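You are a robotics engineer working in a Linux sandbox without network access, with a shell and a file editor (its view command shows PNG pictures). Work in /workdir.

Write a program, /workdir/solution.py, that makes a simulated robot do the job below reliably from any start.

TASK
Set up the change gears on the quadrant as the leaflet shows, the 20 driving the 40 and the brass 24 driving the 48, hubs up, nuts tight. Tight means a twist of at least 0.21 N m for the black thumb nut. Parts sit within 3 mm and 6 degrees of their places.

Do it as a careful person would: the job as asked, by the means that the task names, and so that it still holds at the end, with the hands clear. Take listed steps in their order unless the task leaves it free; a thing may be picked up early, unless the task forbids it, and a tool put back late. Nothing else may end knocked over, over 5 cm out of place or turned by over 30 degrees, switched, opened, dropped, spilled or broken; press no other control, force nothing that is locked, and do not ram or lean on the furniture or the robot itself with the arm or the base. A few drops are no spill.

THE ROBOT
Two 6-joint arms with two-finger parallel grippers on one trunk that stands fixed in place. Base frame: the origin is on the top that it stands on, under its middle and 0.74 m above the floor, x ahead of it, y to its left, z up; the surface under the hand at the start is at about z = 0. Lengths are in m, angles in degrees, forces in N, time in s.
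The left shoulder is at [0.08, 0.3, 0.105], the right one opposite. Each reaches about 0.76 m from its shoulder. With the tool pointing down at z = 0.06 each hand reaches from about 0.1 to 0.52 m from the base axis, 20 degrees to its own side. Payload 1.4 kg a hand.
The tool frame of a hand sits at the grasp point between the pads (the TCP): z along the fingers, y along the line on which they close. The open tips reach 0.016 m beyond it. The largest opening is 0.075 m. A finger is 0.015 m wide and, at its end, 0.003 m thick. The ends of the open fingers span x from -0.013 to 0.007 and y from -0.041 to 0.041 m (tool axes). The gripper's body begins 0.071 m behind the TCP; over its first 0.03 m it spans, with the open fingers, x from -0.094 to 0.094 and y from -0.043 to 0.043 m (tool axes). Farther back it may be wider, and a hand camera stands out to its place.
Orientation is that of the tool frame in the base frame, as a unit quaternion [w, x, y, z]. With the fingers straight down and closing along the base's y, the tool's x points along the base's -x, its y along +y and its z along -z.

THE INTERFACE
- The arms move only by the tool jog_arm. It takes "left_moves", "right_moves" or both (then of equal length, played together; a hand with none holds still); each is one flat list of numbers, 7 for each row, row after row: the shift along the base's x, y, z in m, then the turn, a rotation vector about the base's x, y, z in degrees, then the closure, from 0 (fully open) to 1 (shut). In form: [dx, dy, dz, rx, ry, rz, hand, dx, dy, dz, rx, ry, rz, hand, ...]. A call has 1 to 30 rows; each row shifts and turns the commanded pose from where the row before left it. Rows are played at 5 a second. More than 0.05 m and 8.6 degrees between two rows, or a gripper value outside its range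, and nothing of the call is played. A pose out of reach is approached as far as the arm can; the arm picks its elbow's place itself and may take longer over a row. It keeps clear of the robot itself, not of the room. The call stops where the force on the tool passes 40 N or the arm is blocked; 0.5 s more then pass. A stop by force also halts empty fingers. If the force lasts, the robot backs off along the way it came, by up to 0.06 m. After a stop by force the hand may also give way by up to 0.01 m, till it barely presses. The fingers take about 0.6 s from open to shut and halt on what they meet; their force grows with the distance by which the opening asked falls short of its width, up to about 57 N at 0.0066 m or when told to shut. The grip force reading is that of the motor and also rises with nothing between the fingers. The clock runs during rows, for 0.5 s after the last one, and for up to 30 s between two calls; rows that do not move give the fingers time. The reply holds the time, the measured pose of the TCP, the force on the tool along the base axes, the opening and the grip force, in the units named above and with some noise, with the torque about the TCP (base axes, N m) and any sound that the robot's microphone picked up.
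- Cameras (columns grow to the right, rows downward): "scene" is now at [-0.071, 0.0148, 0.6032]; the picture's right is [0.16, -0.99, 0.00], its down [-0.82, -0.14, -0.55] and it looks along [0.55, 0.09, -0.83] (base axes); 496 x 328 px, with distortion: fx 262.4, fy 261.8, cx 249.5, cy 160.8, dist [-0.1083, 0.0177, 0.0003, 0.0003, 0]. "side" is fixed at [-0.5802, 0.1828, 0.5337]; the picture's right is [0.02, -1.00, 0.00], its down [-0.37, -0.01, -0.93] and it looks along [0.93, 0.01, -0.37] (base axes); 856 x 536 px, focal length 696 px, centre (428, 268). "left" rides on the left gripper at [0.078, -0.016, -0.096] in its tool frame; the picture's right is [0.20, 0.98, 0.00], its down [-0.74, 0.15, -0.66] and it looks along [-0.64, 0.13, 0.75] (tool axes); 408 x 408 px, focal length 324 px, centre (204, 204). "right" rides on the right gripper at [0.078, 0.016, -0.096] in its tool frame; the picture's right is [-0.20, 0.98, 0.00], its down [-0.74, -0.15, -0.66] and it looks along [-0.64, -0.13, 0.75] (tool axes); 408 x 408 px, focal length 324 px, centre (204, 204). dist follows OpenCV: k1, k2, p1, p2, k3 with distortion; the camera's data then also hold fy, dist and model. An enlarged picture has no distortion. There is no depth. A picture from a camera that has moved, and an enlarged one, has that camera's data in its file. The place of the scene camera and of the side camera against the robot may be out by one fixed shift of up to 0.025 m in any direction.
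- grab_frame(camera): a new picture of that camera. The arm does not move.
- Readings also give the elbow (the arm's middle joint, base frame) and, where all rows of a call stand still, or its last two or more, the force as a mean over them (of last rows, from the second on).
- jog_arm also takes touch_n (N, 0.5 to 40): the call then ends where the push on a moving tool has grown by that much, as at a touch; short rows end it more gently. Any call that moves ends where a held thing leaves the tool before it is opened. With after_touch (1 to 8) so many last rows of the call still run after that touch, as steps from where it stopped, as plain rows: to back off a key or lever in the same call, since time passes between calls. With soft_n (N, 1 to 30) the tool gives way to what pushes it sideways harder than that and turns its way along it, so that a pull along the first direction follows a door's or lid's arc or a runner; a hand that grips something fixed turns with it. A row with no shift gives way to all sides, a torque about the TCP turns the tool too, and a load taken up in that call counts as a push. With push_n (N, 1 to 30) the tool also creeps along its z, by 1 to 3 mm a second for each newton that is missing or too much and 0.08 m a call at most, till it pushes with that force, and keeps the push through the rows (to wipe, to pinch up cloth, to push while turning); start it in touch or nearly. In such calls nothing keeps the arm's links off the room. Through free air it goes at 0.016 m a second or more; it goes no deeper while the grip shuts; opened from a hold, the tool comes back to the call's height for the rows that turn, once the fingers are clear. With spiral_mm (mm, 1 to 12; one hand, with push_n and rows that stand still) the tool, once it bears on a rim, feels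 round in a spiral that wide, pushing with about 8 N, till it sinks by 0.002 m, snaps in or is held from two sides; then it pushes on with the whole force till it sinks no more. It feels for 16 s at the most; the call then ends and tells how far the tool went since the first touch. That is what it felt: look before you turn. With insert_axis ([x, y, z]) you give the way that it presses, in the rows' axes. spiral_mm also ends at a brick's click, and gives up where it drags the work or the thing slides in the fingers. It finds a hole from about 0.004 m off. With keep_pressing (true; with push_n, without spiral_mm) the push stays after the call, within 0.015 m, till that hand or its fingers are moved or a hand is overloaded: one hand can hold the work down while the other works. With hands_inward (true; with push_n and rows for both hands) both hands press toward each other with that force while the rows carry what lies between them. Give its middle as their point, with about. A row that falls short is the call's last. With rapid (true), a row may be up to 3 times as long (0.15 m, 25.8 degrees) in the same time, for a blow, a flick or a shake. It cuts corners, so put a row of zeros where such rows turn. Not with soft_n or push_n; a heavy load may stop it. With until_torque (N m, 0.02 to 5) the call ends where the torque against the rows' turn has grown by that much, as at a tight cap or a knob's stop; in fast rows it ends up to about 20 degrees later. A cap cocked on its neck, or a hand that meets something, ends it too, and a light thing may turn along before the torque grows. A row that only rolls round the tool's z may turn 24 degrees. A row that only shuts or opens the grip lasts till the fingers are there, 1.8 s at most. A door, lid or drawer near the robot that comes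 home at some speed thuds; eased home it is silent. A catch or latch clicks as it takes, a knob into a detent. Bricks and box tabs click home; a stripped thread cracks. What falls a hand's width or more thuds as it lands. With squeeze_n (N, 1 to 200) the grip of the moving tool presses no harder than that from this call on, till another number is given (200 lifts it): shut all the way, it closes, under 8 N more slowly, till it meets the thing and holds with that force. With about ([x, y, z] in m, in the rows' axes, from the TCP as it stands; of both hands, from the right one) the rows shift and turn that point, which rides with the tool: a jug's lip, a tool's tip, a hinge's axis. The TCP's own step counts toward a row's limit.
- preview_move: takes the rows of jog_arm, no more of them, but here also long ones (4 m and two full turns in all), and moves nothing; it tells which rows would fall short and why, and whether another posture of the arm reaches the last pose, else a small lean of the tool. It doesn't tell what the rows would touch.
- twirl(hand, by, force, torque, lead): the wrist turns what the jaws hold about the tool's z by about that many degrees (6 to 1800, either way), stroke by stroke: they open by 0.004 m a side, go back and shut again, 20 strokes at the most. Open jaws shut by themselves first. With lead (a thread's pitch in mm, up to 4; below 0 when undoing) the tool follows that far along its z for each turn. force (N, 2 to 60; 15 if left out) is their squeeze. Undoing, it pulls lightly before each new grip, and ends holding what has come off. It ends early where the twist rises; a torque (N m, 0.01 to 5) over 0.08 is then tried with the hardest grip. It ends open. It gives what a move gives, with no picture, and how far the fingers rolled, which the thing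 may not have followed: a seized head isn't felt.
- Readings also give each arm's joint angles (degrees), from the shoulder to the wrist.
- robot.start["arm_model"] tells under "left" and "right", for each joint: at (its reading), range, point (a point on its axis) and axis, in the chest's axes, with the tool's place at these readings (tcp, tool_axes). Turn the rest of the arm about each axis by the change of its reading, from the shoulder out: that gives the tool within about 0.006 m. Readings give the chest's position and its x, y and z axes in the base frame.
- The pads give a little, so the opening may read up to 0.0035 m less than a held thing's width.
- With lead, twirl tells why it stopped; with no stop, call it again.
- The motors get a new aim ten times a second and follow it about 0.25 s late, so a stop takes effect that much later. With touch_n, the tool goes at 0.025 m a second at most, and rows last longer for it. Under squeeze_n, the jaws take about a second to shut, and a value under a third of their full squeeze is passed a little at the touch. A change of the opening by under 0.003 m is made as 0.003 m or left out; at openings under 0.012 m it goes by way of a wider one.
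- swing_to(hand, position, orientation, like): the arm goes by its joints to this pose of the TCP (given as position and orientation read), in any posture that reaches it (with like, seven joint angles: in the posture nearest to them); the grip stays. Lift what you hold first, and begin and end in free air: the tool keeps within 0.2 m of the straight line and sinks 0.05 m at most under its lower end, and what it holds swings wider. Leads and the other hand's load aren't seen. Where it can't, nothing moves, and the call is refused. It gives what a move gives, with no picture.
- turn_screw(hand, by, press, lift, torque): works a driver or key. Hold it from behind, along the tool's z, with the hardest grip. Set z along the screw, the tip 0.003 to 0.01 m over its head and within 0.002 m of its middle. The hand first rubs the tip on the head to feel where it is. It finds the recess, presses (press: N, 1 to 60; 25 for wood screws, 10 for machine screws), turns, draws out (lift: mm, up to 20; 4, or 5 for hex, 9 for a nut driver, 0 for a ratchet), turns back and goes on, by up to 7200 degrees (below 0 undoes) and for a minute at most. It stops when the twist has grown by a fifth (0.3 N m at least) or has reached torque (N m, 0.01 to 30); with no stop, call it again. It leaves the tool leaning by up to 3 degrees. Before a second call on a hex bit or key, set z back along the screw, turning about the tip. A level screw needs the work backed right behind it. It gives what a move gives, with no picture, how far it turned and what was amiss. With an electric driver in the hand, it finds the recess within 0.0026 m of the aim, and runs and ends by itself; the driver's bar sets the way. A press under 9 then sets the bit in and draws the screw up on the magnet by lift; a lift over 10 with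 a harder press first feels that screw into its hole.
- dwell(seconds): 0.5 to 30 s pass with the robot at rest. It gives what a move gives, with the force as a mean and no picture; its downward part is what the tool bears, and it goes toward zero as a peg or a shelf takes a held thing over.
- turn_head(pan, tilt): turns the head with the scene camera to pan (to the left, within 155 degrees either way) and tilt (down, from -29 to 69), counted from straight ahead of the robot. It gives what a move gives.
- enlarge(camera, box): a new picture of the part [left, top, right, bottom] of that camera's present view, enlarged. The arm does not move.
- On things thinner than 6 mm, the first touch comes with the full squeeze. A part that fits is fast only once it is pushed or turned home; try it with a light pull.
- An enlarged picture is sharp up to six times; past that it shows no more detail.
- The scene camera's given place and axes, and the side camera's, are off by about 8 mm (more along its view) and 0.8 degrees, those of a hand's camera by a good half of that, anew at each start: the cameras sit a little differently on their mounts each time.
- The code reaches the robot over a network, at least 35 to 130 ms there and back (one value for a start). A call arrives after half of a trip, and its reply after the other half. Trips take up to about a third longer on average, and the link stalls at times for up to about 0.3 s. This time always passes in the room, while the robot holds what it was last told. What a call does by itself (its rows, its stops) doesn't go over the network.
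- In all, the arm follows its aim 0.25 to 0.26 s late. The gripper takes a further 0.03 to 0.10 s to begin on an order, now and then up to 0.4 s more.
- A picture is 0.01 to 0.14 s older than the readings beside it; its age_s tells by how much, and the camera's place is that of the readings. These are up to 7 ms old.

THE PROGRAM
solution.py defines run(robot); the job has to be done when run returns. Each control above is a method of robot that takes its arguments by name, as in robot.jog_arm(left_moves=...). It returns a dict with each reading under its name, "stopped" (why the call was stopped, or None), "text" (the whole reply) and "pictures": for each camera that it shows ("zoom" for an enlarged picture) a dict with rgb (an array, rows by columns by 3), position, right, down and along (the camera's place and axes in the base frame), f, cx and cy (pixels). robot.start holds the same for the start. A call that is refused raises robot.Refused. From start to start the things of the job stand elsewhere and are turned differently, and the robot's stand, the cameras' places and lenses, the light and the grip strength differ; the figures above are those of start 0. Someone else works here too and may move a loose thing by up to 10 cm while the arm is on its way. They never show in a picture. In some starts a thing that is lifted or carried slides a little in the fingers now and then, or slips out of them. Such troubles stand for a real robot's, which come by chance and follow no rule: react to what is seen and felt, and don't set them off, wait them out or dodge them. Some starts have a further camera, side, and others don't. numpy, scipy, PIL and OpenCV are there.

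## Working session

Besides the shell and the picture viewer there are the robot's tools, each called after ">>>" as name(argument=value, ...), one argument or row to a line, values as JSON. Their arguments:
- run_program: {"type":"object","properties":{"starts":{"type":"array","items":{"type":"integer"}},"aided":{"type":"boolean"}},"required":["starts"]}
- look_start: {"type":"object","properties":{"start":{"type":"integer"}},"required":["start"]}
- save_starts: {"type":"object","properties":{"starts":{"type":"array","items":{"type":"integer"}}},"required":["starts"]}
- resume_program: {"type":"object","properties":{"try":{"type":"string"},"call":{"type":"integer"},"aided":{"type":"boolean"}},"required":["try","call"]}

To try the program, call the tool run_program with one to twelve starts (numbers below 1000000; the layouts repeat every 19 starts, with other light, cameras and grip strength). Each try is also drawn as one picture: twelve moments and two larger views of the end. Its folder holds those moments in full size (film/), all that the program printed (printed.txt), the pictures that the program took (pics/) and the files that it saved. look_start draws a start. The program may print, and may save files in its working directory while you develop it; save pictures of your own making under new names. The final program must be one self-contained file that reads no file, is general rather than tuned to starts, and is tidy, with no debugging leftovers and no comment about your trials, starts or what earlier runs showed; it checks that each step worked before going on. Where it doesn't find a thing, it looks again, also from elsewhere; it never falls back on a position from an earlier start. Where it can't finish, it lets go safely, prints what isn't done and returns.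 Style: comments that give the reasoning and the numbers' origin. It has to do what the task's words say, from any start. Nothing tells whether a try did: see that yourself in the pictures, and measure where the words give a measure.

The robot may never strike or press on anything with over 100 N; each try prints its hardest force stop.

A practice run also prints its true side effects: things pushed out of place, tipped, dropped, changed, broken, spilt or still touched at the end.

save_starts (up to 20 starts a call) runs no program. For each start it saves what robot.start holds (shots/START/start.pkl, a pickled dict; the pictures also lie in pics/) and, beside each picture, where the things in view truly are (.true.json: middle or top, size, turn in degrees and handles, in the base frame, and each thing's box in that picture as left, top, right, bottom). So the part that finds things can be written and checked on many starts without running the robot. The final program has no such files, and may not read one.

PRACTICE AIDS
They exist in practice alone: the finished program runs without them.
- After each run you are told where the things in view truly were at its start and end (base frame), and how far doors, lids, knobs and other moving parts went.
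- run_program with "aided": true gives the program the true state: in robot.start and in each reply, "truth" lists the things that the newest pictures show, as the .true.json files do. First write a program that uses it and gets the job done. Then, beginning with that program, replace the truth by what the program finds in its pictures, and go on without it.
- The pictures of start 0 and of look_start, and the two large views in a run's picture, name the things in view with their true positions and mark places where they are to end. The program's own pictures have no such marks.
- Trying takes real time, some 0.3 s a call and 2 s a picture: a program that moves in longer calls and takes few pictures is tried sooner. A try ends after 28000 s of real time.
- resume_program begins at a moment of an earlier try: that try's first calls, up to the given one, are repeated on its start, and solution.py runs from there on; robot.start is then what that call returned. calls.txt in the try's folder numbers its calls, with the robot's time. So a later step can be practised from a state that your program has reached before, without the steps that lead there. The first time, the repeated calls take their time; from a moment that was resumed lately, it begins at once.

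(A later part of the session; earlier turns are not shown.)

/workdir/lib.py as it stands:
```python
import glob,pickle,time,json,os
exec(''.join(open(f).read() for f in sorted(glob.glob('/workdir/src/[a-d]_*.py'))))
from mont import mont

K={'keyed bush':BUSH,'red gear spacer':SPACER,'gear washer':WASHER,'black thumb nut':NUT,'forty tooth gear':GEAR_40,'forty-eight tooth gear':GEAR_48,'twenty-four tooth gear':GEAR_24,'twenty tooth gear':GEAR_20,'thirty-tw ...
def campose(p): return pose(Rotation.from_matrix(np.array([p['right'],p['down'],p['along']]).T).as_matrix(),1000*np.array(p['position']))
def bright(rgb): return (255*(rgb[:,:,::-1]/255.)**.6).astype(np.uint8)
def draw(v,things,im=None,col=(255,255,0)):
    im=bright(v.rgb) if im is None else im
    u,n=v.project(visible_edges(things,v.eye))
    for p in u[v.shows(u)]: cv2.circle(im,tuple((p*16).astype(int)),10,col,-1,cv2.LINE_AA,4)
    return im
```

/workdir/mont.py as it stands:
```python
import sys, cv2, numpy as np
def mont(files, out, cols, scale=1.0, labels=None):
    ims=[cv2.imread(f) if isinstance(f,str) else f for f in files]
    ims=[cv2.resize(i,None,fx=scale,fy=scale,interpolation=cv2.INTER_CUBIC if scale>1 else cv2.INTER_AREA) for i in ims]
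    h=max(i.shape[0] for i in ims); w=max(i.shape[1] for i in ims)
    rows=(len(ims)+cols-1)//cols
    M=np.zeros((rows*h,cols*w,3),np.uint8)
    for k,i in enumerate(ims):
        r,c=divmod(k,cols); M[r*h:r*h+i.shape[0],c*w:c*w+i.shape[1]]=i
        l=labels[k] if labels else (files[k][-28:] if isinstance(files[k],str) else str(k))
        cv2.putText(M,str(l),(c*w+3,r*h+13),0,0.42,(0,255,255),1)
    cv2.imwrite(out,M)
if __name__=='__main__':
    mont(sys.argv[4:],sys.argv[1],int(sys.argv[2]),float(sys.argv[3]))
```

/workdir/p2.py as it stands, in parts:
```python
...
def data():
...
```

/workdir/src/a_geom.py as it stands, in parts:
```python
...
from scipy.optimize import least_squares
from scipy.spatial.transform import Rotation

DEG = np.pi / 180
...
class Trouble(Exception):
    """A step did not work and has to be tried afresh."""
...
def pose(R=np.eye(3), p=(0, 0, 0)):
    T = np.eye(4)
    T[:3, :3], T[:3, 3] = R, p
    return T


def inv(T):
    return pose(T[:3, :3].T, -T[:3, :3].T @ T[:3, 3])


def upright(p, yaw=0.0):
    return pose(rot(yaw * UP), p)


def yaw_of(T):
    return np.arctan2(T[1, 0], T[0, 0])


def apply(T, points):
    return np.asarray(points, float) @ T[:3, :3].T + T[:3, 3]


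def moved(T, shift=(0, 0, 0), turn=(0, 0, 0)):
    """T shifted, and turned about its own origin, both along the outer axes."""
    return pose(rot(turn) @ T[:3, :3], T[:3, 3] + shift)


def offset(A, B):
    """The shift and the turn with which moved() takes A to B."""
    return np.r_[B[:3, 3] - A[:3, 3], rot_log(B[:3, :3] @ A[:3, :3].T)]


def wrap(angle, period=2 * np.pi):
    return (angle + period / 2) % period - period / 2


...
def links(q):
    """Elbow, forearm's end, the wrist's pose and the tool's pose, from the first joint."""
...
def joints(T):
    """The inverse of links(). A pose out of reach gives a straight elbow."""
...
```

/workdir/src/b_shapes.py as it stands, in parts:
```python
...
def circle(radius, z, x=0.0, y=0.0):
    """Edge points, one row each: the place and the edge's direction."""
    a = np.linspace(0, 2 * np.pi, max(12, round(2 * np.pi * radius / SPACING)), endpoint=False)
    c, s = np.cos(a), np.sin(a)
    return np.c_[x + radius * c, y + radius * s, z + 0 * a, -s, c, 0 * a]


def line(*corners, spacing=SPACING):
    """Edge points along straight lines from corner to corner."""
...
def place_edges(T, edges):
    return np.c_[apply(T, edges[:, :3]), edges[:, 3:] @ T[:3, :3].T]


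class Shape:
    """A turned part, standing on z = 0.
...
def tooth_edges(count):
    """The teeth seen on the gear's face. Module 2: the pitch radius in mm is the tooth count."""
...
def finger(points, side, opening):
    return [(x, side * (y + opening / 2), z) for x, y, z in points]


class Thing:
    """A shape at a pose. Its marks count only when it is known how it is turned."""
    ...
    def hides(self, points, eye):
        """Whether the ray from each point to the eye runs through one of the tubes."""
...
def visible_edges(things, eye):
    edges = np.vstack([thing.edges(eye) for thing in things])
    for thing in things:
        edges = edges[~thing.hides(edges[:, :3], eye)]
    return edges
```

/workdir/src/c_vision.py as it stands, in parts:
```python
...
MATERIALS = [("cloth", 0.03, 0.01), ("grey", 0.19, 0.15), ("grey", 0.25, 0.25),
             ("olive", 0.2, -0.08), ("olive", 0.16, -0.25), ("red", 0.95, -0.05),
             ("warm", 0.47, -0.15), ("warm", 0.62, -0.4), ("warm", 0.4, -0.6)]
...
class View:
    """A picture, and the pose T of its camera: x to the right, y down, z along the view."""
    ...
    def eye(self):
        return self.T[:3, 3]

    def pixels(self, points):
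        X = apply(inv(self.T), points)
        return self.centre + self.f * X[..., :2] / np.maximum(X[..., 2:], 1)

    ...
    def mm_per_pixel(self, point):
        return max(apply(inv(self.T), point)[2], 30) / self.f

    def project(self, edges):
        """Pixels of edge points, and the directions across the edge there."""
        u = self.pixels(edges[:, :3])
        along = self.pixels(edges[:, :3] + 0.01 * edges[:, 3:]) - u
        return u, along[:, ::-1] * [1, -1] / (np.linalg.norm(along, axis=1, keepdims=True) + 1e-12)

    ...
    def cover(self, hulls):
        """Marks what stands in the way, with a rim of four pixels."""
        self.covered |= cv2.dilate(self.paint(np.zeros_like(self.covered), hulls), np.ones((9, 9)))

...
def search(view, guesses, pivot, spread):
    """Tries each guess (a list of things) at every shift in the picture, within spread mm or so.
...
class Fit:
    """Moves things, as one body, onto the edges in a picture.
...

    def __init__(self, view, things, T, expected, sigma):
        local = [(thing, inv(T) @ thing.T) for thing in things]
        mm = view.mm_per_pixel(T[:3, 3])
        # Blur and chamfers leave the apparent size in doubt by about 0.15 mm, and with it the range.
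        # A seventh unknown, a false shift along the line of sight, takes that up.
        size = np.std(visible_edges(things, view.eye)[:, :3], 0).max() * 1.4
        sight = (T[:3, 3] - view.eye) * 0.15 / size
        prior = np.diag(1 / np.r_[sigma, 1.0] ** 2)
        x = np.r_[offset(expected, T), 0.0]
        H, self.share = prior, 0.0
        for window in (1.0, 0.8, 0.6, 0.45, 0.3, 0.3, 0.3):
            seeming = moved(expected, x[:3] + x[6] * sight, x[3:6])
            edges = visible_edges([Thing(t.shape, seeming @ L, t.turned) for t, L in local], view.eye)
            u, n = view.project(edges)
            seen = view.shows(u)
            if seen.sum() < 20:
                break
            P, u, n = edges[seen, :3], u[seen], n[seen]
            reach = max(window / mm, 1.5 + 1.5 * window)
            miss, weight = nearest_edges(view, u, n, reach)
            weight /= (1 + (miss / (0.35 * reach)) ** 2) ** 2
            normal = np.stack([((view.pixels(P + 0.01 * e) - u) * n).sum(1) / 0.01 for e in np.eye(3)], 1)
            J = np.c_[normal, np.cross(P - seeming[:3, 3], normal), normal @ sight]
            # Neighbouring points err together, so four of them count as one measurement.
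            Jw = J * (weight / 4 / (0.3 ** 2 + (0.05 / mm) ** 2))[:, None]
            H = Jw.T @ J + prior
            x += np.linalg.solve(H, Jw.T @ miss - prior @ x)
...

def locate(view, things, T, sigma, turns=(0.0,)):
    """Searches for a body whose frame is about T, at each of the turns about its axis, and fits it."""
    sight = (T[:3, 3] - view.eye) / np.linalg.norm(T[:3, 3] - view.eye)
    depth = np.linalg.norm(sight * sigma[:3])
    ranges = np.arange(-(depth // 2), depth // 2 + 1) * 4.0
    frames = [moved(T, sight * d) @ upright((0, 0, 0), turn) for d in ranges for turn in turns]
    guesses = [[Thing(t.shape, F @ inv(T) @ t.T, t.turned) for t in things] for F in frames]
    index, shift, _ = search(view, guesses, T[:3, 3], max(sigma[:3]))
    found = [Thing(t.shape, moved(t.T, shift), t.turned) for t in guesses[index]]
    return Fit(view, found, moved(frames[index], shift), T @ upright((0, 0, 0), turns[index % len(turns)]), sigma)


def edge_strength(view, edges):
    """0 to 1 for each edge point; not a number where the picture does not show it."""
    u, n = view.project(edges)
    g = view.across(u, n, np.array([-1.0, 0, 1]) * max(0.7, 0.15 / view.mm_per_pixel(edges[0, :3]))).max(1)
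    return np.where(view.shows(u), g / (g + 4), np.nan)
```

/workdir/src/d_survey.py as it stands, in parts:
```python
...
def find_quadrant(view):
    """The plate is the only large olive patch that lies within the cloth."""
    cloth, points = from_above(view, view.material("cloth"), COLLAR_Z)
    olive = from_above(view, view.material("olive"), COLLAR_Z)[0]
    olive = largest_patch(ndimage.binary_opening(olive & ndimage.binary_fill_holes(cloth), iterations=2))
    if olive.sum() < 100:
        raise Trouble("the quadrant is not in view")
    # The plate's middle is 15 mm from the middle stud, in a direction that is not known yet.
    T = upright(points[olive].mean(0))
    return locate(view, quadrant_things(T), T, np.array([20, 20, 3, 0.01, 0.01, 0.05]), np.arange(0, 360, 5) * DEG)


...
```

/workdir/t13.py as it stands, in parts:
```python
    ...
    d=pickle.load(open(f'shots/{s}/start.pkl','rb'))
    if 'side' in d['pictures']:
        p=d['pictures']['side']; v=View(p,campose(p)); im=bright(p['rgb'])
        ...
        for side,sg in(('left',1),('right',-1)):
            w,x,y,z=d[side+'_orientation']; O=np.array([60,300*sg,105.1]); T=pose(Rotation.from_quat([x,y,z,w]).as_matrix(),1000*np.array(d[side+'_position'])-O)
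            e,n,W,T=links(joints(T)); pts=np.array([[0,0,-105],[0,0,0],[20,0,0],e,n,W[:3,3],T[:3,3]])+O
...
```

View /workdir/my/m1.png

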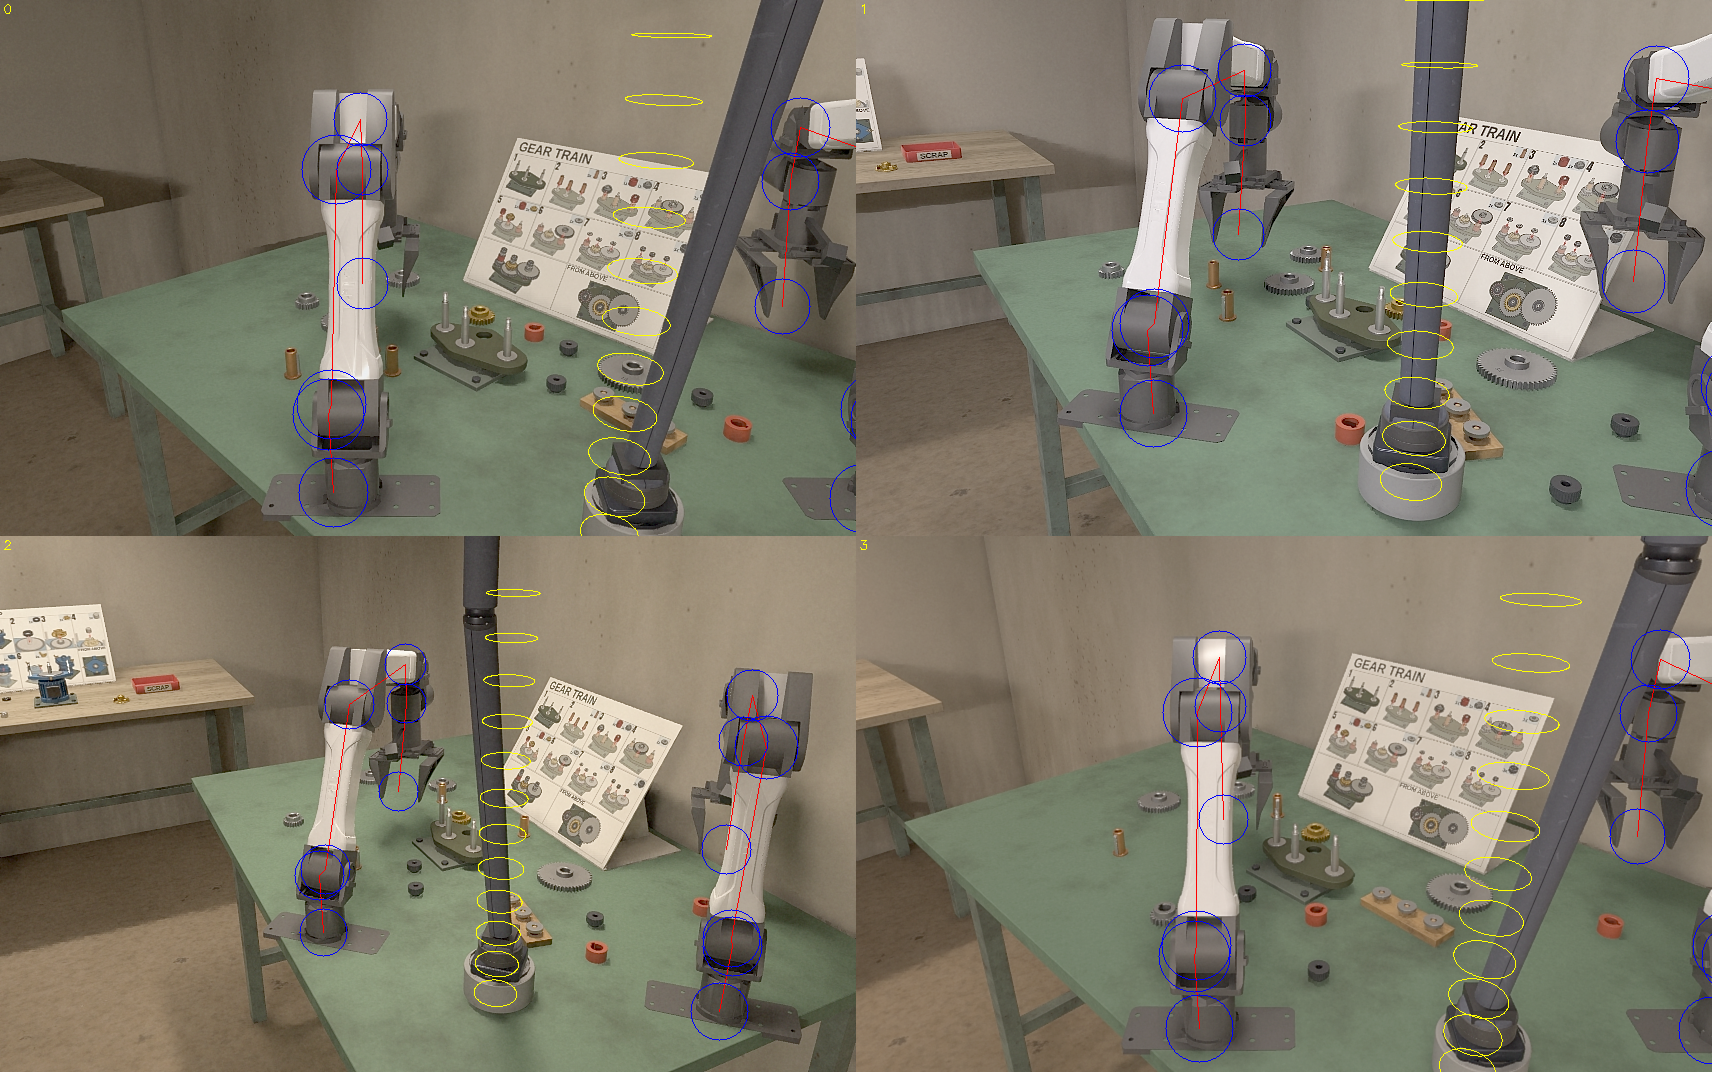

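```bash
cd /workdir; cat > src/e_arm.py <<'E'
# ---------------------------------------------------------------------------
# The arms
# ---------------------------------------------------------------------------

FULL_OPENING = 75.0
# Friction leaves each joint about this far behind its command, as measured in small steps.
SLACK = np.radians([0.2, 0.35, 0.2, 0.2, 0.2, 0.25])
# Doubt about the six joint zeros, the place of the arm's base, and the camera's seat on the hand.
ERROR_SIGMA = np.r_[np.full(6, 1.5 * DEG), 15, 15, 3, 3.5, 3.5, 4.5, np.full(3, 0.4 * DEG)]

# Balls (x, y, z, radius) that fill the hand, in the tool's frame; a finger's y is from its face.
FINGER_BALLS = np.array([(x, y, z, radius) for xs, y, z, radius in [
    ((3.5, -4), 1.3, 10.2, 2.3), ((3, -5, -12), 2.2, 3, 3), ((2, -8, -18), 3, -6, 4), ((1, -12, -25), 4, -17, 5.5),
    ((-1, -18, -36), 7, -31, 8.5), ((-4, -25, -48), 10, -46, 12), ((-8, -40, -72), 12, -60, 16)] for x in xs])
BODY_BALLS = np.array([(x, y, -80, 22) for x in (-74, -44, -14) for y in (-24, 0, 24)]
                      + [(-44, 0, z, 32) for z in (-115, -145, -175)] + [(25, 0, -100, 14), (55, 0, -100, 14)])


class Arm:
    """One arm. Its postures q are the joint angles as read, which errors turns into true poses."""

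    def __init__(self, robot, side):
        self.robot, self.side = robot, side
        sign = 1 if side == "left" else -1
        self.origin = np.array([60.0, 300.0 * sign, 105.1])
        axes = np.array([[0.2028 * sign, 0.9792, 0], [-0.7386, 0.1527 * sign, -0.6566], [-0.6429, 0.1335 * sign, 0.7542]])
        self.given_mount = pose(Rotation.from_matrix(axes.T).as_matrix(), (78.1, -16.4 * sign, -97))
        self.errors = np.zeros(15)
        self.sights = []  # (posture or None for the own fingers, known pose, its pose before the camera, weight)
        self.lag = np.zeros(6)  # where in its slack each joint stands
        self.closure, self.held = 0.0, None  # held is a Thing in the tool's frame
        self.read(robot.start)

    def read(self, reply):
        w, x, y, z = reply[self.side + "_orientation"]
        place = 1000 * np.array(reply[self.side + "_position"]) - self.origin
        self.q = joints(pose(Rotation.from_quat([x, y, z, w]).as_matrix(), place))
        self.opening = 1000 * reply[self.side + "_opening"]
        self.reply = reply

    # -- the model ----------------------------------------------------------

    def tool(self, q=None, errors=None):
        q, errors = self.q if q is None else q, self.errors if errors is None else errors
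        return moved(links(q + errors[:6])[3], self.origin + errors[6:9])

    def mount(self, errors=None):
        errors = self.errors if errors is None else errors
        return moved(self.given_mount, errors[9:12], errors[12:])

    def posture(self, T):
        return joints(moved(T, -self.origin - self.errors[6:9])) - self.errors[:6]

    def heading(self, place):
        return np.arctan2(place[1] - self.origin[1], place[0] - self.origin[0])

    def in_hand(self, T=None):
        """The held thing in the world."""
        return Thing(self.held.shape, (self.tool() if T is None else T) @ self.held.T, self.held.turned)

    def balls(self, q, opening, held=None):
        """Balls that fill the arm, its hand and what it holds."""
        elbow, end, wrist, T = links(q + self.errors[:6])
        hand = [BODY_BALLS, [(*self.given_mount[:3, 3] + (8, 0, -7), 22)]]
        hand += [(FINGER_BALLS + (0, opening / 2, 0, 0)) * (1, side, 1, 1) for side in (-1, 1)]
        if held:
            hand += [np.c_[apply(held.T, circle(held.shape.radius - 4, 4)[::6, :3]), [4] * len(circle(held.shape.radius - 4, 4)[::6])]]
        hand = np.vstack(hand)
        arm = [(*apply(wrist, (-45, 0, 0)), 36), (*end, 45), (*(2 * end + elbow) / 3, 45),
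               (*(end + 2 * elbow) / 3, 50), (*elbow, 55), (*elbow * 0.6, 42)]
        return np.vstack([np.c_[apply(T, hand[:, :3]), hand[:, 3]], arm]) + (*self.origin + self.errors[6:9], 0)

    def learn(self, known, view, fit, own=False):
        """Fits errors to all sights so far. known is the true pose of what fit found in view."""
        turn = np.kron(np.eye(2), view.T[:3, :3].T)
        # Play in the gears adds about 0.4 mm and 0.1 degrees that no fixed error explains.
        doubt = turn @ fit.covariance @ turn.T + np.diag(np.repeat([0.2 if own else 0.4, 0.1 * DEG], 3) ** 2)
        self.sights.append((None if own else self.q, known, inv(view.T) @ fit.T, np.linalg.cholesky(np.linalg.inv(doubt)).T))

        def misses(x):
            rows = [x]
            for q, T, seen, weight in self.sights:
                camera = self.mount(x * ERROR_SIGMA)
                miss = weight @ offset(seen, inv(camera if q is None else self.tool(q, x * ERROR_SIGMA) @ camera) @ T)
                rows.append(miss / (1 + miss @ miss / 25) ** 0.4)  # a wrong sight counts for little
            return np.concatenate(rows)

        self.errors = least_squares(misses, self.errors / ERROR_SIGMA, method="lm").x * ERROR_SIGMA

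    # -- seeing -------------------------------------------------------------

    def finger_hulls(self):
        return [np.array(finger(FINGER_BACK + FINGER_FRONT + FINGER_ROOT, side, self.opening)) for side in (-1, 1)]

    def look(self, points=None):
        """A view from the hand with the fingers covered, enlarged to the points if there are any."""
        T = self.tool() @ self.mount()
        if points is None:
            picture = self.robot.grab_frame(camera=self.side)["pictures"][self.side]
        else:
            picture = zoom_in(self.robot, self.side, View(self.robot.start["pictures"][self.side], T), points)
        view = View(picture, T)
        view.cover([apply(self.tool(), hull) for hull in self.finger_hulls()])
        return view

    def study_fingers(self):
        """Finds the camera's seat on the hand from the outline of the fingers."""
        view = View(self.robot.grab_frame(camera=self.side)["pictures"][self.side], self.mount())
        outline = [line(*finger(FINGER_BACK[::-1] + FINGER_FRONT, side, self.opening)) for side in (-1, 1)]
        sigma = np.array([6, 6, 6, 0.005, 0.005, 0.005])
        fit = locate(view, [Thing(Shape("fingers", marks=outline), np.eye(4), True)], np.eye(4), sigma)
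        if fit.share > 0.3:
            self.learn(np.eye(4), view, fit, own=True)

    # -- moving -------------------------------------------------------------

    def play(self, postures, **options):
        """One call with a row for each posture. Rows add up, so they are counted from where the arm is."""
        start, poses = self.q, [links(q)[3] for q in (self.q, *postures)]
        rows = [np.r_[offset(A, B) * np.repeat([0.001, 1 / DEG], 3), self.closure] for A, B in zip(poses, poses[1:])]
        self.read(self.robot.jog_arm(**{self.side + "_moves": np.concatenate(rows).tolist()}, **options))
        self.lag = np.clip(self.lag + postures[-1] - self.q, -SLACK, SLACK)
        if self.reply["stopped"]:
            self.lag[:] = 0
            raise Trouble(f"the {self.side} arm stopped: {self.reply['stopped']}")

    def follow(self, postures, pace=30.0):
        """Goes through the postures, starting and ending gently, at up to pace mm a row."""
        path = np.array([self.q, *postures])
        # A radian of each joint counts as the lever with which it moves the hand.
        length = np.r_[0, np.cumsum(np.linalg.norm(np.diff(path, axis=0) * [600, 600, 450, 300, 250, 170], axis=1) + 1e-6)]
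        count = int(1.5 * length[-1] / pace) + 1
        t = np.linspace(0, 1, count + 1)[1:]
        steps = np.array([np.interp(length[-1] * t * t * (3 - 2 * t), length, angles) for angles in path.T]).T
        for first in range(0, count, 30):
            self.play(steps[first:first + 30])

    def settle(self, T, within=0.6, tries=6):
        """Small steps until the tool is read at T. A joint that turns back first has its slack taken up."""
        for _ in range(tries):
            miss = offset(self.tool(), T)
            if np.linalg.norm(miss * [1, 1, 1, 50, 50, 50]) < within:
                break
            step = self.posture(T) - self.q
            worth = np.abs(step) > 0.05 * DEG
            self.follow([self.q + worth * (step + 0.7 * (np.sign(step) * SLACK - self.lag))])

    def line_to(self, T, pace=10.0):
        """Takes the tool straight to T."""
        start = self.tool()
        way = offset(start, T)
        count = int(np.linalg.norm(way * [1, 1, 1, 100, 100, 100]) / 8) + 1
        self.follow([self.posture(moved(start, *np.split(way * (k + 1) / count, 2))) for k in range(count)], pace)

    def set_fingers(self, opening, **options):
        self.closure = float(np.clip(1 - opening / FULL_OPENING, 0, 1))
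        self.play([self.q] * 3, **options)


def zoom_in(robot, camera, view, points):
    """An enlarged picture of the points. view gives the camera's lens and its present pose."""
    u = view.pixels(points)
    # Past six times an enlarged picture shows no more detail.
    size = view.size * np.clip((np.ptp(u, axis=0) / view.size).max(), 1 / 6, 1)
    corner = np.clip((u.min(0) + u.max(0) - size) / 2, 0, view.size - size)
    return robot.enlarge(camera=camera, box=[int(v) for v in (*corner, *(corner + size))])["pictures"]["zoom"]


class Obstacles:
    """Things as solids that reach down to the table."""

    def __init__(self, things):
        solids = [(inv(thing.T @ solid[0]), solid[1:]) for thing in things for solid in thing.shape.solids]
        self.frames, self.sizes = (np.array(column) for column in zip(*solids))

    def clearance(self, balls):
        p = balls[:, :3] @ self.frames[:, :3, :3].transpose(0, 2, 1) + self.frames[:, None, :3, 3]
        side = np.abs(p[..., :2]) - self.sizes[:, None, :2]
        beside = np.linalg.norm(np.maximum(side, 0), axis=2) + np.minimum(side.max(2), 0) - self.sizes[:, None, 2]
        above = p[..., 2] - self.sizes[:, None, 4]
        gap = np.hypot(np.maximum(beside, 0), np.maximum(above, 0)) + np.minimum(np.maximum(beside, above), 0)
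        return (gap - balls[:, 3]).min()
E
python3 - <<'E'
s=open('/workdir/src/c_vision.py').read()
s=s.replace('("red", 0.95, -0.05),','("red", 0.95, -0.05), ("red", 0.68, 0.12),')
a=s.index('def locate('); b=s.index('def edge_strength')
s=s[:a]+'''def locate(view, things, T, sigma, turns=(0.0,)):
    """Searches for a body whose frame is about T, at each of the turns about its axis, and fits it."""
    sight = T[:3, 3] - view.eye
    spread = max(sigma[:3])
    points = visible_edges(things, view.eye)[:, :3]
    size = np.linalg.norm(points - points.mean(0), axis=1).max()
    # The search is blind to misses under the grain; range and tilt are tried in steps of that effect.
    grain = 1.2 * max(0.3, spread / 25, view.mm_per_pixel(T[:3, 3]))
    depth = np.linalg.norm(sight * sigma[:3]) / (sight @ sight)
    grid = [np.arange(-round(doubt * size / grain), round(doubt * size / grain) + 1) * 1.5 * grain / size
            for doubt in (depth, sigma[3] * 0.7, sigma[4] * 0.7)]
    trials = list(itertools.product(*grid, turns))
    frames = [moved(T, sight * d, (a, b, 0)) @ upright((0, 0, 0), turn) for d, a, b, turn in trials]
    guesses = [[Thing(t.shape, F @ inv(T) @ t.T, t.turned) for t in things] for F in frames]
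    index, shift, _ = search(view, guesses, T[:3, 3], spread)
    found = [Thing(t.shape, moved(t.T, shift), t.turned) for t in guesses[index]]
    return Fit(view, found, moved(frames[index], shift), T @ upright((0, 0, 0), trials[index][3]), sigma, grain)


'''+s[b:]
s=s.replace("def __init__(self, view, things, T, expected, sigma):","def __init__(self, view, things, T, expected, sigma, grain=0.4):")
s=s.replace("for window in (1.0, 0.8, 0.6, 0.45, 0.3, 0.3, 0.3):","for window in (*np.geomspace(max(1.0, 1.5 * grain), 0.3, 6), 0.3, 0.3):")
s=s.replace("reach = max(window / mm, 1.5 + 1.5 * window)","reach = max(window / mm, 1.5 + 1.5 * min(window, 1))")
s+='''
def key_scores(view, thing, others, yaws):
    """For each yaw, how well the picture shows the thing's key or keyway there, or 0 if it cannot."""
    scores = []
    for yaw in yaws:
        turned = Thing(thing.shape, thing.T @ upright((0, 0, 0), yaw - yaw_of(thing.T)))
        edges = place_edges(turned.T, KEY if thing.shape is BUSH else KEYWAY)
        for other in (turned, *others):
            edges = edges[~other.hides(edges[:, :3], view.eye)]
        strength = edge_strength(view, edges) if len(edges) else np.zeros(0)
        scores.append(np.nansum(strength) / (np.isfinite(strength).sum() + 6))
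    return np.array(scores)
'''
open('/workdir/src/c_vision.py','w').write(s)
E
sed -i 's/\[a-d\]_/[a-e]_/' lib.py
cat > t14.py <<'E'
from lib import *
import p2
ims=[]
for name,v0,C,W,q,run in p2.data():
    S=K[name]; v=View(dict(rgb=v0.rgb,f=v0.f,cx=v0.c[0]+.5,cy=v0.c[1]+.5),C)
    if S in (NUT,WASHER): continue
    t0=time.time(); sig=np.array([5,5,3,.006,.006,.2])
    if S.teeth:
        Z=Shape('t',rings=[(15.4, TEETH_TOP), (15.4, 19.55), (14.95, 20), (10.25, 20), (9.25, 19)],walls=S.walls,tubes=S.tubes,marks=[tooth_edges(S.teeth)])
        f=locate(v,[Thing(Z,W,True)],W,sig,np.arange(-3,3)/6*2*np.pi/S.teeth); yaws=yaw_of(f.T)+np.arange(S.teeth)*2*np.pi/S.teeth
    else: f=locate(v,[Thing(S,W)],W,sig); yaws=np.arange(0,360,2)*DEG
    sc=key_scores(v,Thing(S,f.seeming),[],yaws); y=yaws[sc.argmax()]; far=np.abs(wrap(yaws-y))>20*DEG; d=v.eye-W[:3,3]
    print(len(ims),S.name[:6],'el %.0f az %.0f'%(np.arcsin(d[2]/np.linalg.norm(d))/DEG,wrap(yaw_of(W)-np.arctan2(d[1],d[0]))/DEG),'mm/px %.2f'%v.mm_per_pixel(W[:3,3]),'share %.2f'%f.share,'err %.1f best %.2f rival %.2f next %.2f'%(wrap(y-yaw_of(W))/DEG,sc.max(),sc[far].max(),np.sort(sc)[-2]),'%.1fs'%(time.time()-t0))
    im=draw(v,[Thing(S,f.seeming@upright((0,0,0),y-yaw_of(f.T)),True)]); c=v.pixels(f.seeming[:3,3]+[0,0,20]); r=int((32 if S is BUSH else 22)/v.mm_per_pixel(W[:3,3]))
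    ims.append(cv2.resize(cv2.getRectSubPix(im,(2*r,2*r),tuple(c)),(220,220)))
mont(ims,'my/m1.png',8)
E
python3 t14.py
```

```text
0 bush el 63 az 44 mm/px 0.19 share 0.57 err -1.0 best 0.64 rival 0.52 next 0.59 0.8s
1 bush el 63 az -163 mm/px 0.19 share 0.66 err 28.0 best 0.52 rival 0.48 next 0.48 0.7s
2 bush el 62 az -134 mm/px 0.19 share 0.59 err -89.0 best 0.55 rival 0.54 next 0.54 0.8s
3 40-too el 49 az -82 mm/px 0.29 share 0.59 err -0.2 best 0.43 rival 0.34 next 0.34 0.4s
4 24-too el 50 az -134 mm/px 0.21 share 0.58 err 0.5 best 0.51 rival 0.36 next 0.36 0.2s
5 48-too el 51 az 91 mm/px 0.33 share 0.60 err 0.4 best 0.51 rival 0.31 next 0.43 1.2s
6 spacer el 51 az 95 mm/px 0.15 share 0.69 err 1.0 best 0.54 rival 0.29 next 0.54 0.9s
7 spacer el 50 az 121 mm/px 0.15 share 0.67 err 0.0 best 0.51 rival 0.25 next 0.50 0.9s
8 bush el 66 az 124 mm/px 0.20 share 0.70 err 100.0 best 0.46 rival 0.45 next 0.45 0.8s
9 bush el 53 az -34 mm/px 0.20 share 0.61 err 2.0 best 0.66 rival 0.52 next 0.62 0.7s
10 bush el 37 az -160 mm/px 0.19 share 0.66 err 22.0 best 0.51 rival 0.50 next 0.50 0.7s
11 20-too el 49 az -25 mm/px 0.19 share 0.60 err 0.4 best 0.51 rival 0.28 next 0.28 0.2s
12 40-too el 62 az 112 mm/px 0.30 share 0.56 err 0.0 best 0.46 rival 0.28 next 0.30 0.3s
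13 24-too el 51 az 158 mm/px 0.21 share 0.65 err 0.5 best 0.45 rival 0.34 next 0.34 0.2s
14 48-too el 51 az -34 mm/px 0.34 share 0.63 err 0.6 best 0.64 rival 0.37 next 0.52 0.9s
15 spacer el 36 az -147 mm/px 0.16 share 0.62 err 1.0 best 0.41 rival 0.23 next 0.39 0.9s
16 spacer el 46 az -37 mm/px 0.16 share 0.68 err 0.0 best 0.49 rival 0.26 next 0.45 0.9s
17 bush el 81 az 102 mm/px 0.17 share 0.31 err -24.0 best 0.58 rival 0.53 next 0.57 0.9s
18 bush el 57 az 146 mm/px 0.17 share 0.58 err -8.0 best 0.42 rival 0.38 next 0.38 0.8s
19 bush el 27 az 102 mm/px 0.15 share 0.63 err -12.0 best 0.67 rival 0.62 next 0.67 0.7s
20 bush el 63 az -123 mm/px 0.16 share 0.58 err -12.0 best 0.44 rival 0.42 next 0.42 0.8s
21 bush el 59 az 7 mm/px 0.18 share 0.61 err 0.0 best 0.71 rival 0.46 next 0.58 0.8s
22 bush el 27 az 30 mm/px 0.17 share 0.61 err 0.0 best 0.70 rival 0.61 next 0.69 0.8s
23 20-too el 56 az -3 mm/px 0.17 share 0.56 err 0.4 best 0.54 rival 0.25 next 0.25 0.2s
24 40-too el 84 az 106 mm/px 0.27 share 0.47 err -0.1 best 0.68 rival 0.32 next 0.38 0.3s
25 40-too el 84 az 106 mm/px 0.13 share 0.24 err -0.0 best 0.59 rival 0.31 next 0.38 0.3s
26 40-too el 56 az 150 mm/px 0.28 share 0.60 err -0.0 best 0.29 rival 0.21 next 0.21 0.3s
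27 40-too el 56 az 150 mm/px 0.14 share 0.44 err 0.8 best 0.30 rival 0.18 next 0.19 0.3s
28 24-too el 35 az 112 mm/px 0.17 share 0.63 err -74.6 best 0.33 rival 0.33 next 0.33 0.2s
29 24-too el 30 az 120 mm/px 0.18 share 0.60 err -89.6 best 0.37 rival 0.34 next 0.34 0.2s
30 48-too el 60 az -6 mm/px 0.33 share 0.58 err 0.5 best 0.62 rival 0.28 next 0.42 1.0s
31 48-too el 60 az -6 mm/px 0.14 share 0.64 err 1.4 best 0.62 rival 0.24 next 0.39 0.7s
32 48-too el 58 az 37 mm/px 0.33 share 0.64 err 0.6 best 0.52 rival 0.26 next 0.48 1.0s
33 48-too el 58 az 37 mm/px 0.14 share 0.57 err 0.4 best 0.51 rival 0.24 next 0.41 0.8s
34 48-too el 27 az -56 mm/px 0.30 share 0.70 err 0.7 best 0.61 rival 0.47 next 0.53 1.2s
35 48-too el 27 az -56 mm/px 0.12 share 0.65 err 0.7 best 0.63 rival 0.36 next 0.49 0.8s
36 spacer el 71 az -71 mm/px 0.13 share 0.67 err 2.0 best 0.46 rival 0.25 next 0.45 0.9s
```

View /workdir/my/m1.png

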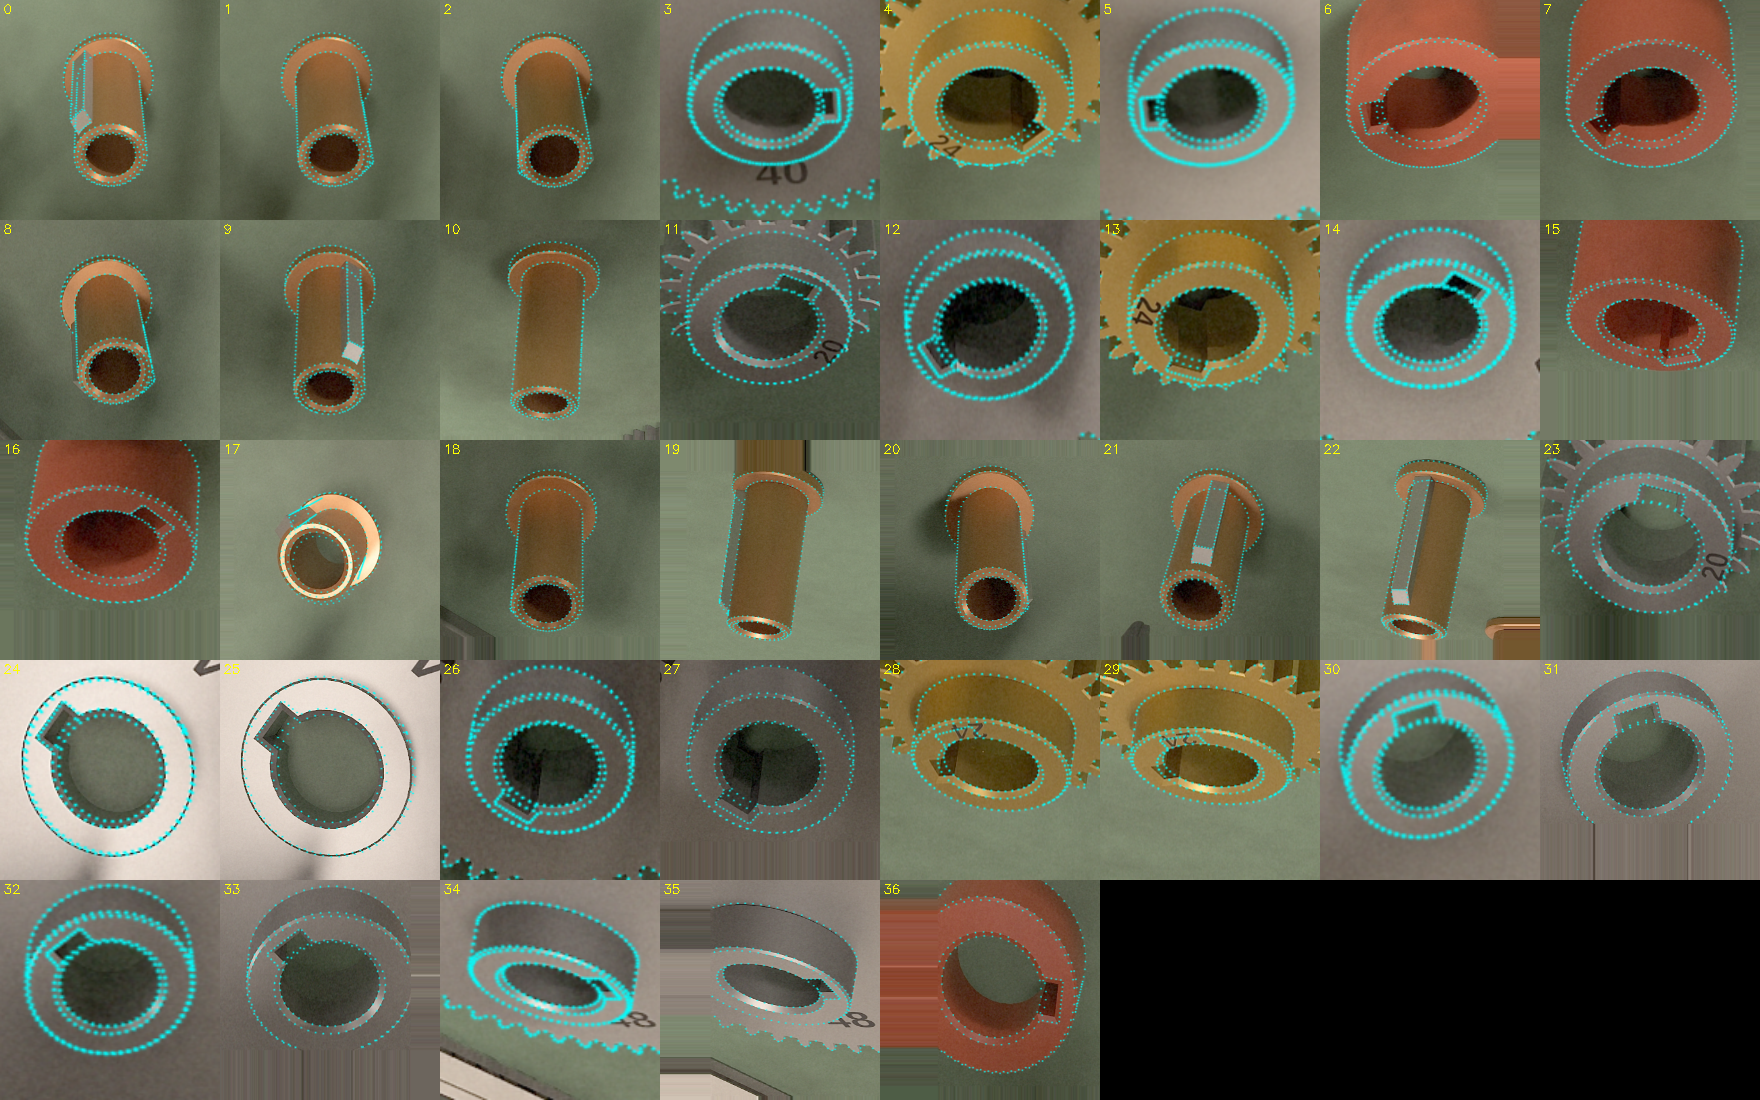

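```bash
cd /workdir; python3 - <<'E'
s=open('/workdir/src/c_vision.py').read()
a=s.index('def key_scores')
s=s[:a]+'''def key_scores(view, thing, others, yaws):
    """For each yaw, 0 to 1: how well the picture shows the thing's key or keyway there."""
    mm = view.mm_per_pixel(thing.place)
    plain, across = view.project(visible_edges([Thing(thing.shape, thing.T), *others], view.eye))
    tree = cKDTree(plain)
    frames = [thing.T @ upright((0, 0, 0), yaw - yaw_of(thing.T)) for yaw in yaws]
    marks = KEY if thing.shape is BUSH else KEYWAY
    edges = np.vstack([place_edges(T, marks) for T in frames])
    strength = edge_strength(view, edges)
    for other in (thing, *others):
        strength[other.hides(edges[:, :3], view.eye)] = np.nan
    # An edge that runs along one of the round edges would be there without the key, too.
    u, n = view.project(edges)
    distance, k = tree.query(u)
    strength[(distance * mm < 1.2) & (np.abs(((u - plain[k]) * across[k]).sum(1)) * mm < 0.5)
             & (np.abs((n * across[k]).sum(1)) > 0.9)] = np.nan
    strength = strength.reshape(len(yaws), -1)
    scores = np.nansum(strength, 1) / (np.isfinite(strength).sum(1) + 0.25 * len(marks))
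    if thing.shape is BUSH:
        return scores
    # The notch also differs in colour from the face round it all over, which a printed number does not.
    notch = [(x, y, 20) for x in (10.6, 11.3, 12) for y in (-2, -1, 0, 1, 2)]
    u = view.pixels(np.array([apply(T, notch) for T in frames])).astype(np.float32)
    colours = cv2.remap(cv2.GaussianBlur(view.root, (0, 0), 1), u, None, cv2.INTER_LINEAR)
    contrast = np.percentile(np.linalg.norm(colours - np.median(colours, (0, 1)), axis=2), 30, axis=1)
    return scores * contrast / (contrast + np.median(contrast) + 0.3)
'''
open('/workdir/src/c_vision.py','w').write(s)
s=open('/workdir/src/a_geom.py').read()
s=s.replace("from scipy.spatial.transform","from scipy.spatial import cKDTree\nfrom scipy.spatial.transform")
open('/workdir/src/a_geom.py','w').write(s)
E
python3 t14.py
```

```text
0 bush el 63 az 44 mm/px 0.19 share 0.57 err -1.0 best 0.56 rival 0.34 next 0.51 0.1s
1 bush el 63 az -163 mm/px 0.19 share 0.66 err 102.0 best 0.25 rival 0.23 next 0.25 0.1s
2 bush el 62 az -134 mm/px 0.19 share 0.59 err 1.0 best 0.36 rival 0.31 next 0.31 0.1s
3 40-too el 49 az -82 mm/px 0.29 share 0.59 err -0.2 best 0.27 rival 0.14 next 0.19 0.2s
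4 24-too el 50 az -134 mm/px 0.21 share 0.58 err 0.5 best 0.31 rival 0.16 next 0.16 0.2s
5 48-too el 51 az 91 mm/px 0.33 share 0.60 err 0.4 best 0.41 rival 0.17 next 0.37 1.1s
6 spacer el 51 az 95 mm/px 0.15 share 0.69 err -1.0 best 0.37 rival 0.17 next 0.35 0.1s
7 spacer el 50 az 121 mm/px 0.15 share 0.67 err 0.0 best 0.32 rival 0.09 next 0.30 0.1s
8 bush el 66 az 124 mm/px 0.20 share 0.70 err 2.0 best 0.34 rival 0.29 next 0.33 0.1s
9 bush el 53 az -34 mm/px 0.20 share 0.61 err 4.0 best 0.54 rival 0.32 next 0.53 0.1s
10 bush el 37 az -160 mm/px 0.19 share 0.66 err -168.0 best 0.22 rival 0.21 next 0.21 0.1s
11 20-too el 49 az -25 mm/px 0.19 share 0.60 err 0.4 best 0.39 rival 0.11 next 0.18 0.1s
12 40-too el 62 az 112 mm/px 0.30 share 0.56 err 0.0 best 0.26 rival 0.16 next 0.22 0.2s
13 24-too el 51 az 158 mm/px 0.21 share 0.65 err -89.5 best 0.23 rival 0.21 next 0.21 0.1s
14 48-too el 51 az -34 mm/px 0.34 share 0.63 err 0.6 best 0.54 rival 0.16 next 0.44 0.8s
15 spacer el 36 az -147 mm/px 0.16 share 0.62 err -1.0 best 0.27 rival 0.08 next 0.21 0.1s
16 spacer el 46 az -37 mm/px 0.16 share 0.68 err 0.0 best 0.38 rival 0.11 next 0.35 0.1s
17 bush el 81 az 102 mm/px 0.17 share 0.31 err -24.0 best 0.45 rival 0.42 next 0.45 0.1s
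18 bush el 57 az 146 mm/px 0.17 share 0.58 err -88.0 best 0.19 rival 0.18 next 0.19 0.1s
19 bush el 27 az 102 mm/px 0.15 share 0.63 err -14.0 best 0.57 rival 0.43 next 0.56 0.1s
20 bush el 63 az -123 mm/px 0.16 share 0.58 err 0.0 best 0.26 rival 0.24 next 0.25 0.1s
21 bush el 59 az 7 mm/px 0.18 share 0.61 err 0.0 best 0.62 rival 0.37 next 0.50 0.1s
22 bush el 27 az 30 mm/px 0.17 share 0.61 err 0.0 best 0.61 rival 0.39 next 0.60 0.1s
23 20-too el 56 az -3 mm/px 0.17 share 0.56 err 0.4 best 0.25 rival 0.11 next 0.11 0.1s
24 40-too el 84 az 106 mm/px 0.27 share 0.47 err -0.1 best 0.59 rival 0.14 next 0.33 0.2s
25 40-too el 84 az 106 mm/px 0.13 share 0.24 err -0.0 best 0.51 rival 0.14 next 0.33 0.1s
26 40-too el 56 az 150 mm/px 0.28 share 0.60 err -0.0 best 0.16 rival 0.10 next 0.10 0.2s
27 40-too el 56 az 150 mm/px 0.14 share 0.44 err 0.8 best 0.17 rival 0.08 next 0.11 0.1s
28 24-too el 35 az 112 mm/px 0.17 share 0.63 err -89.6 best 0.17 rival 0.16 next 0.16 0.1s
29 24-too el 30 az 120 mm/px 0.18 share 0.60 err -89.6 best 0.21 rival 0.11 next 0.13 0.1s
30 48-too el 60 az -6 mm/px 0.33 share 0.58 err 0.5 best 0.41 rival 0.17 next 0.28 0.8s
31 48-too el 60 az -6 mm/px 0.14 share 0.64 err 1.4 best 0.38 rival 0.13 next 0.24 0.5s
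32 48-too el 58 az 37 mm/px 0.33 share 0.64 err 0.6 best 0.40 rival 0.14 next 0.36 0.7s
33 48-too el 58 az 37 mm/px 0.14 share 0.57 err 0.4 best 0.36 rival 0.13 next 0.29 0.6s
34 48-too el 27 az -56 mm/px 0.30 share 0.70 err 0.7 best 0.48 rival 0.21 next 0.44 0.9s
35 48-too el 27 az -56 mm/px 0.12 share 0.65 err 0.7 best 0.51 rival 0.16 next 0.41 0.6s
36 spacer el 71 az -71 mm/px 0.13 share 0.67 err 2.0 best 0.32 rival 0.09 next 0.32 0.1s
```

```bash
cd /workdir; python3 - <<'E'
s=open('/workdir/src/c_vision.py').read()
a=s.index('    # The notch also differs')
s=s[:a]+'''    # The notch also differs in colour from the face round it. Closing wipes out a printed number's strokes.
    notch = [(x, y, 20) for x in (10.4, 11.1, 11.8) for y in (-2, -1, 0, 1, 2)]
    u = view.pixels(np.array([apply(T, notch) for T in frames])).astype(np.float32)
    wiped = cv2.morphologyEx(cv2.GaussianBlur(view.root, (0, 0), 0.7), cv2.MORPH_CLOSE, np.ones((int(1 / mm) + 1,) * 2))
    colours = cv2.remap(wiped, u, None, cv2.INTER_LINEAR)
    contrast = np.median(np.linalg.norm(colours - np.median(colours, (0, 1)), axis=2), 1)
    return scores * np.sqrt(contrast / contrast.max())
'''
open('/workdir/src/c_vision.py','w').write(s)
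E
python3 t14.py | grep -v bush | cut -d' ' -f1-6,11-16
```

```text
3 40-too el 49 az -82 err -0.2 best 0.40 rival 0.17
4 24-too el 50 az -134 err 0.5 best 0.46 rival 0.10
5 48-too el 51 az 91 err 0.4 best 0.46 rival 0.08
6 spacer el 51 az 95 err -1.0 best 0.48 rival 0.15
7 spacer el 50 az 121 err -8.0 best 0.31 rival 0.11
11 20-too el 49 az -25 err 0.4 best 0.46 rival 0.12
12 40-too el 62 az 112 err 0.0 best 0.42 rival 0.15
13 24-too el 51 az 158 err 0.5 best 0.41 rival 0.15
14 48-too el 51 az -34 err 0.6 best 0.53 rival 0.12
15 spacer el 36 az -147 err 1.0 best 0.36 rival 0.11
16 spacer el 46 az -37 err 0.0 best 0.43 rival 0.21
23 20-too el 56 az -3 err 0.4 best 0.25 rival 0.14
24 40-too el 84 az 106 err -0.1 best 0.62 rival 0.12
25 40-too el 84 az 106 err -0.0 best 0.53 rival 0.12
26 40-too el 56 az 150 err -0.0 best 0.26 rival 0.09
27 40-too el 56 az 150 err 0.8 best 0.27 rival 0.08
28 24-too el 35 az 112 err 0.4 best 0.30 rival 0.13
29 24-too el 30 az 120 err -89.6 best 0.30 rival 0.29
30 48-too el 60 az -6 err 0.5 best 0.55 rival 0.21
31 48-too el 60 az -6 err 1.4 best 0.55 rival 0.18
32 48-too el 58 az 37 err 0.6 best 0.47 rival 0.12
33 48-too el 58 az 37 err 0.4 best 0.46 rival 0.13
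34 48-too el 27 az -56 err 0.7 best 0.53 rival 0.13
35 48-too el 27 az -56 err 0.7 best 0.52 rival 0.10
36 spacer el 71 az -71 err 2.0 best 0.26 rival 0.07
```

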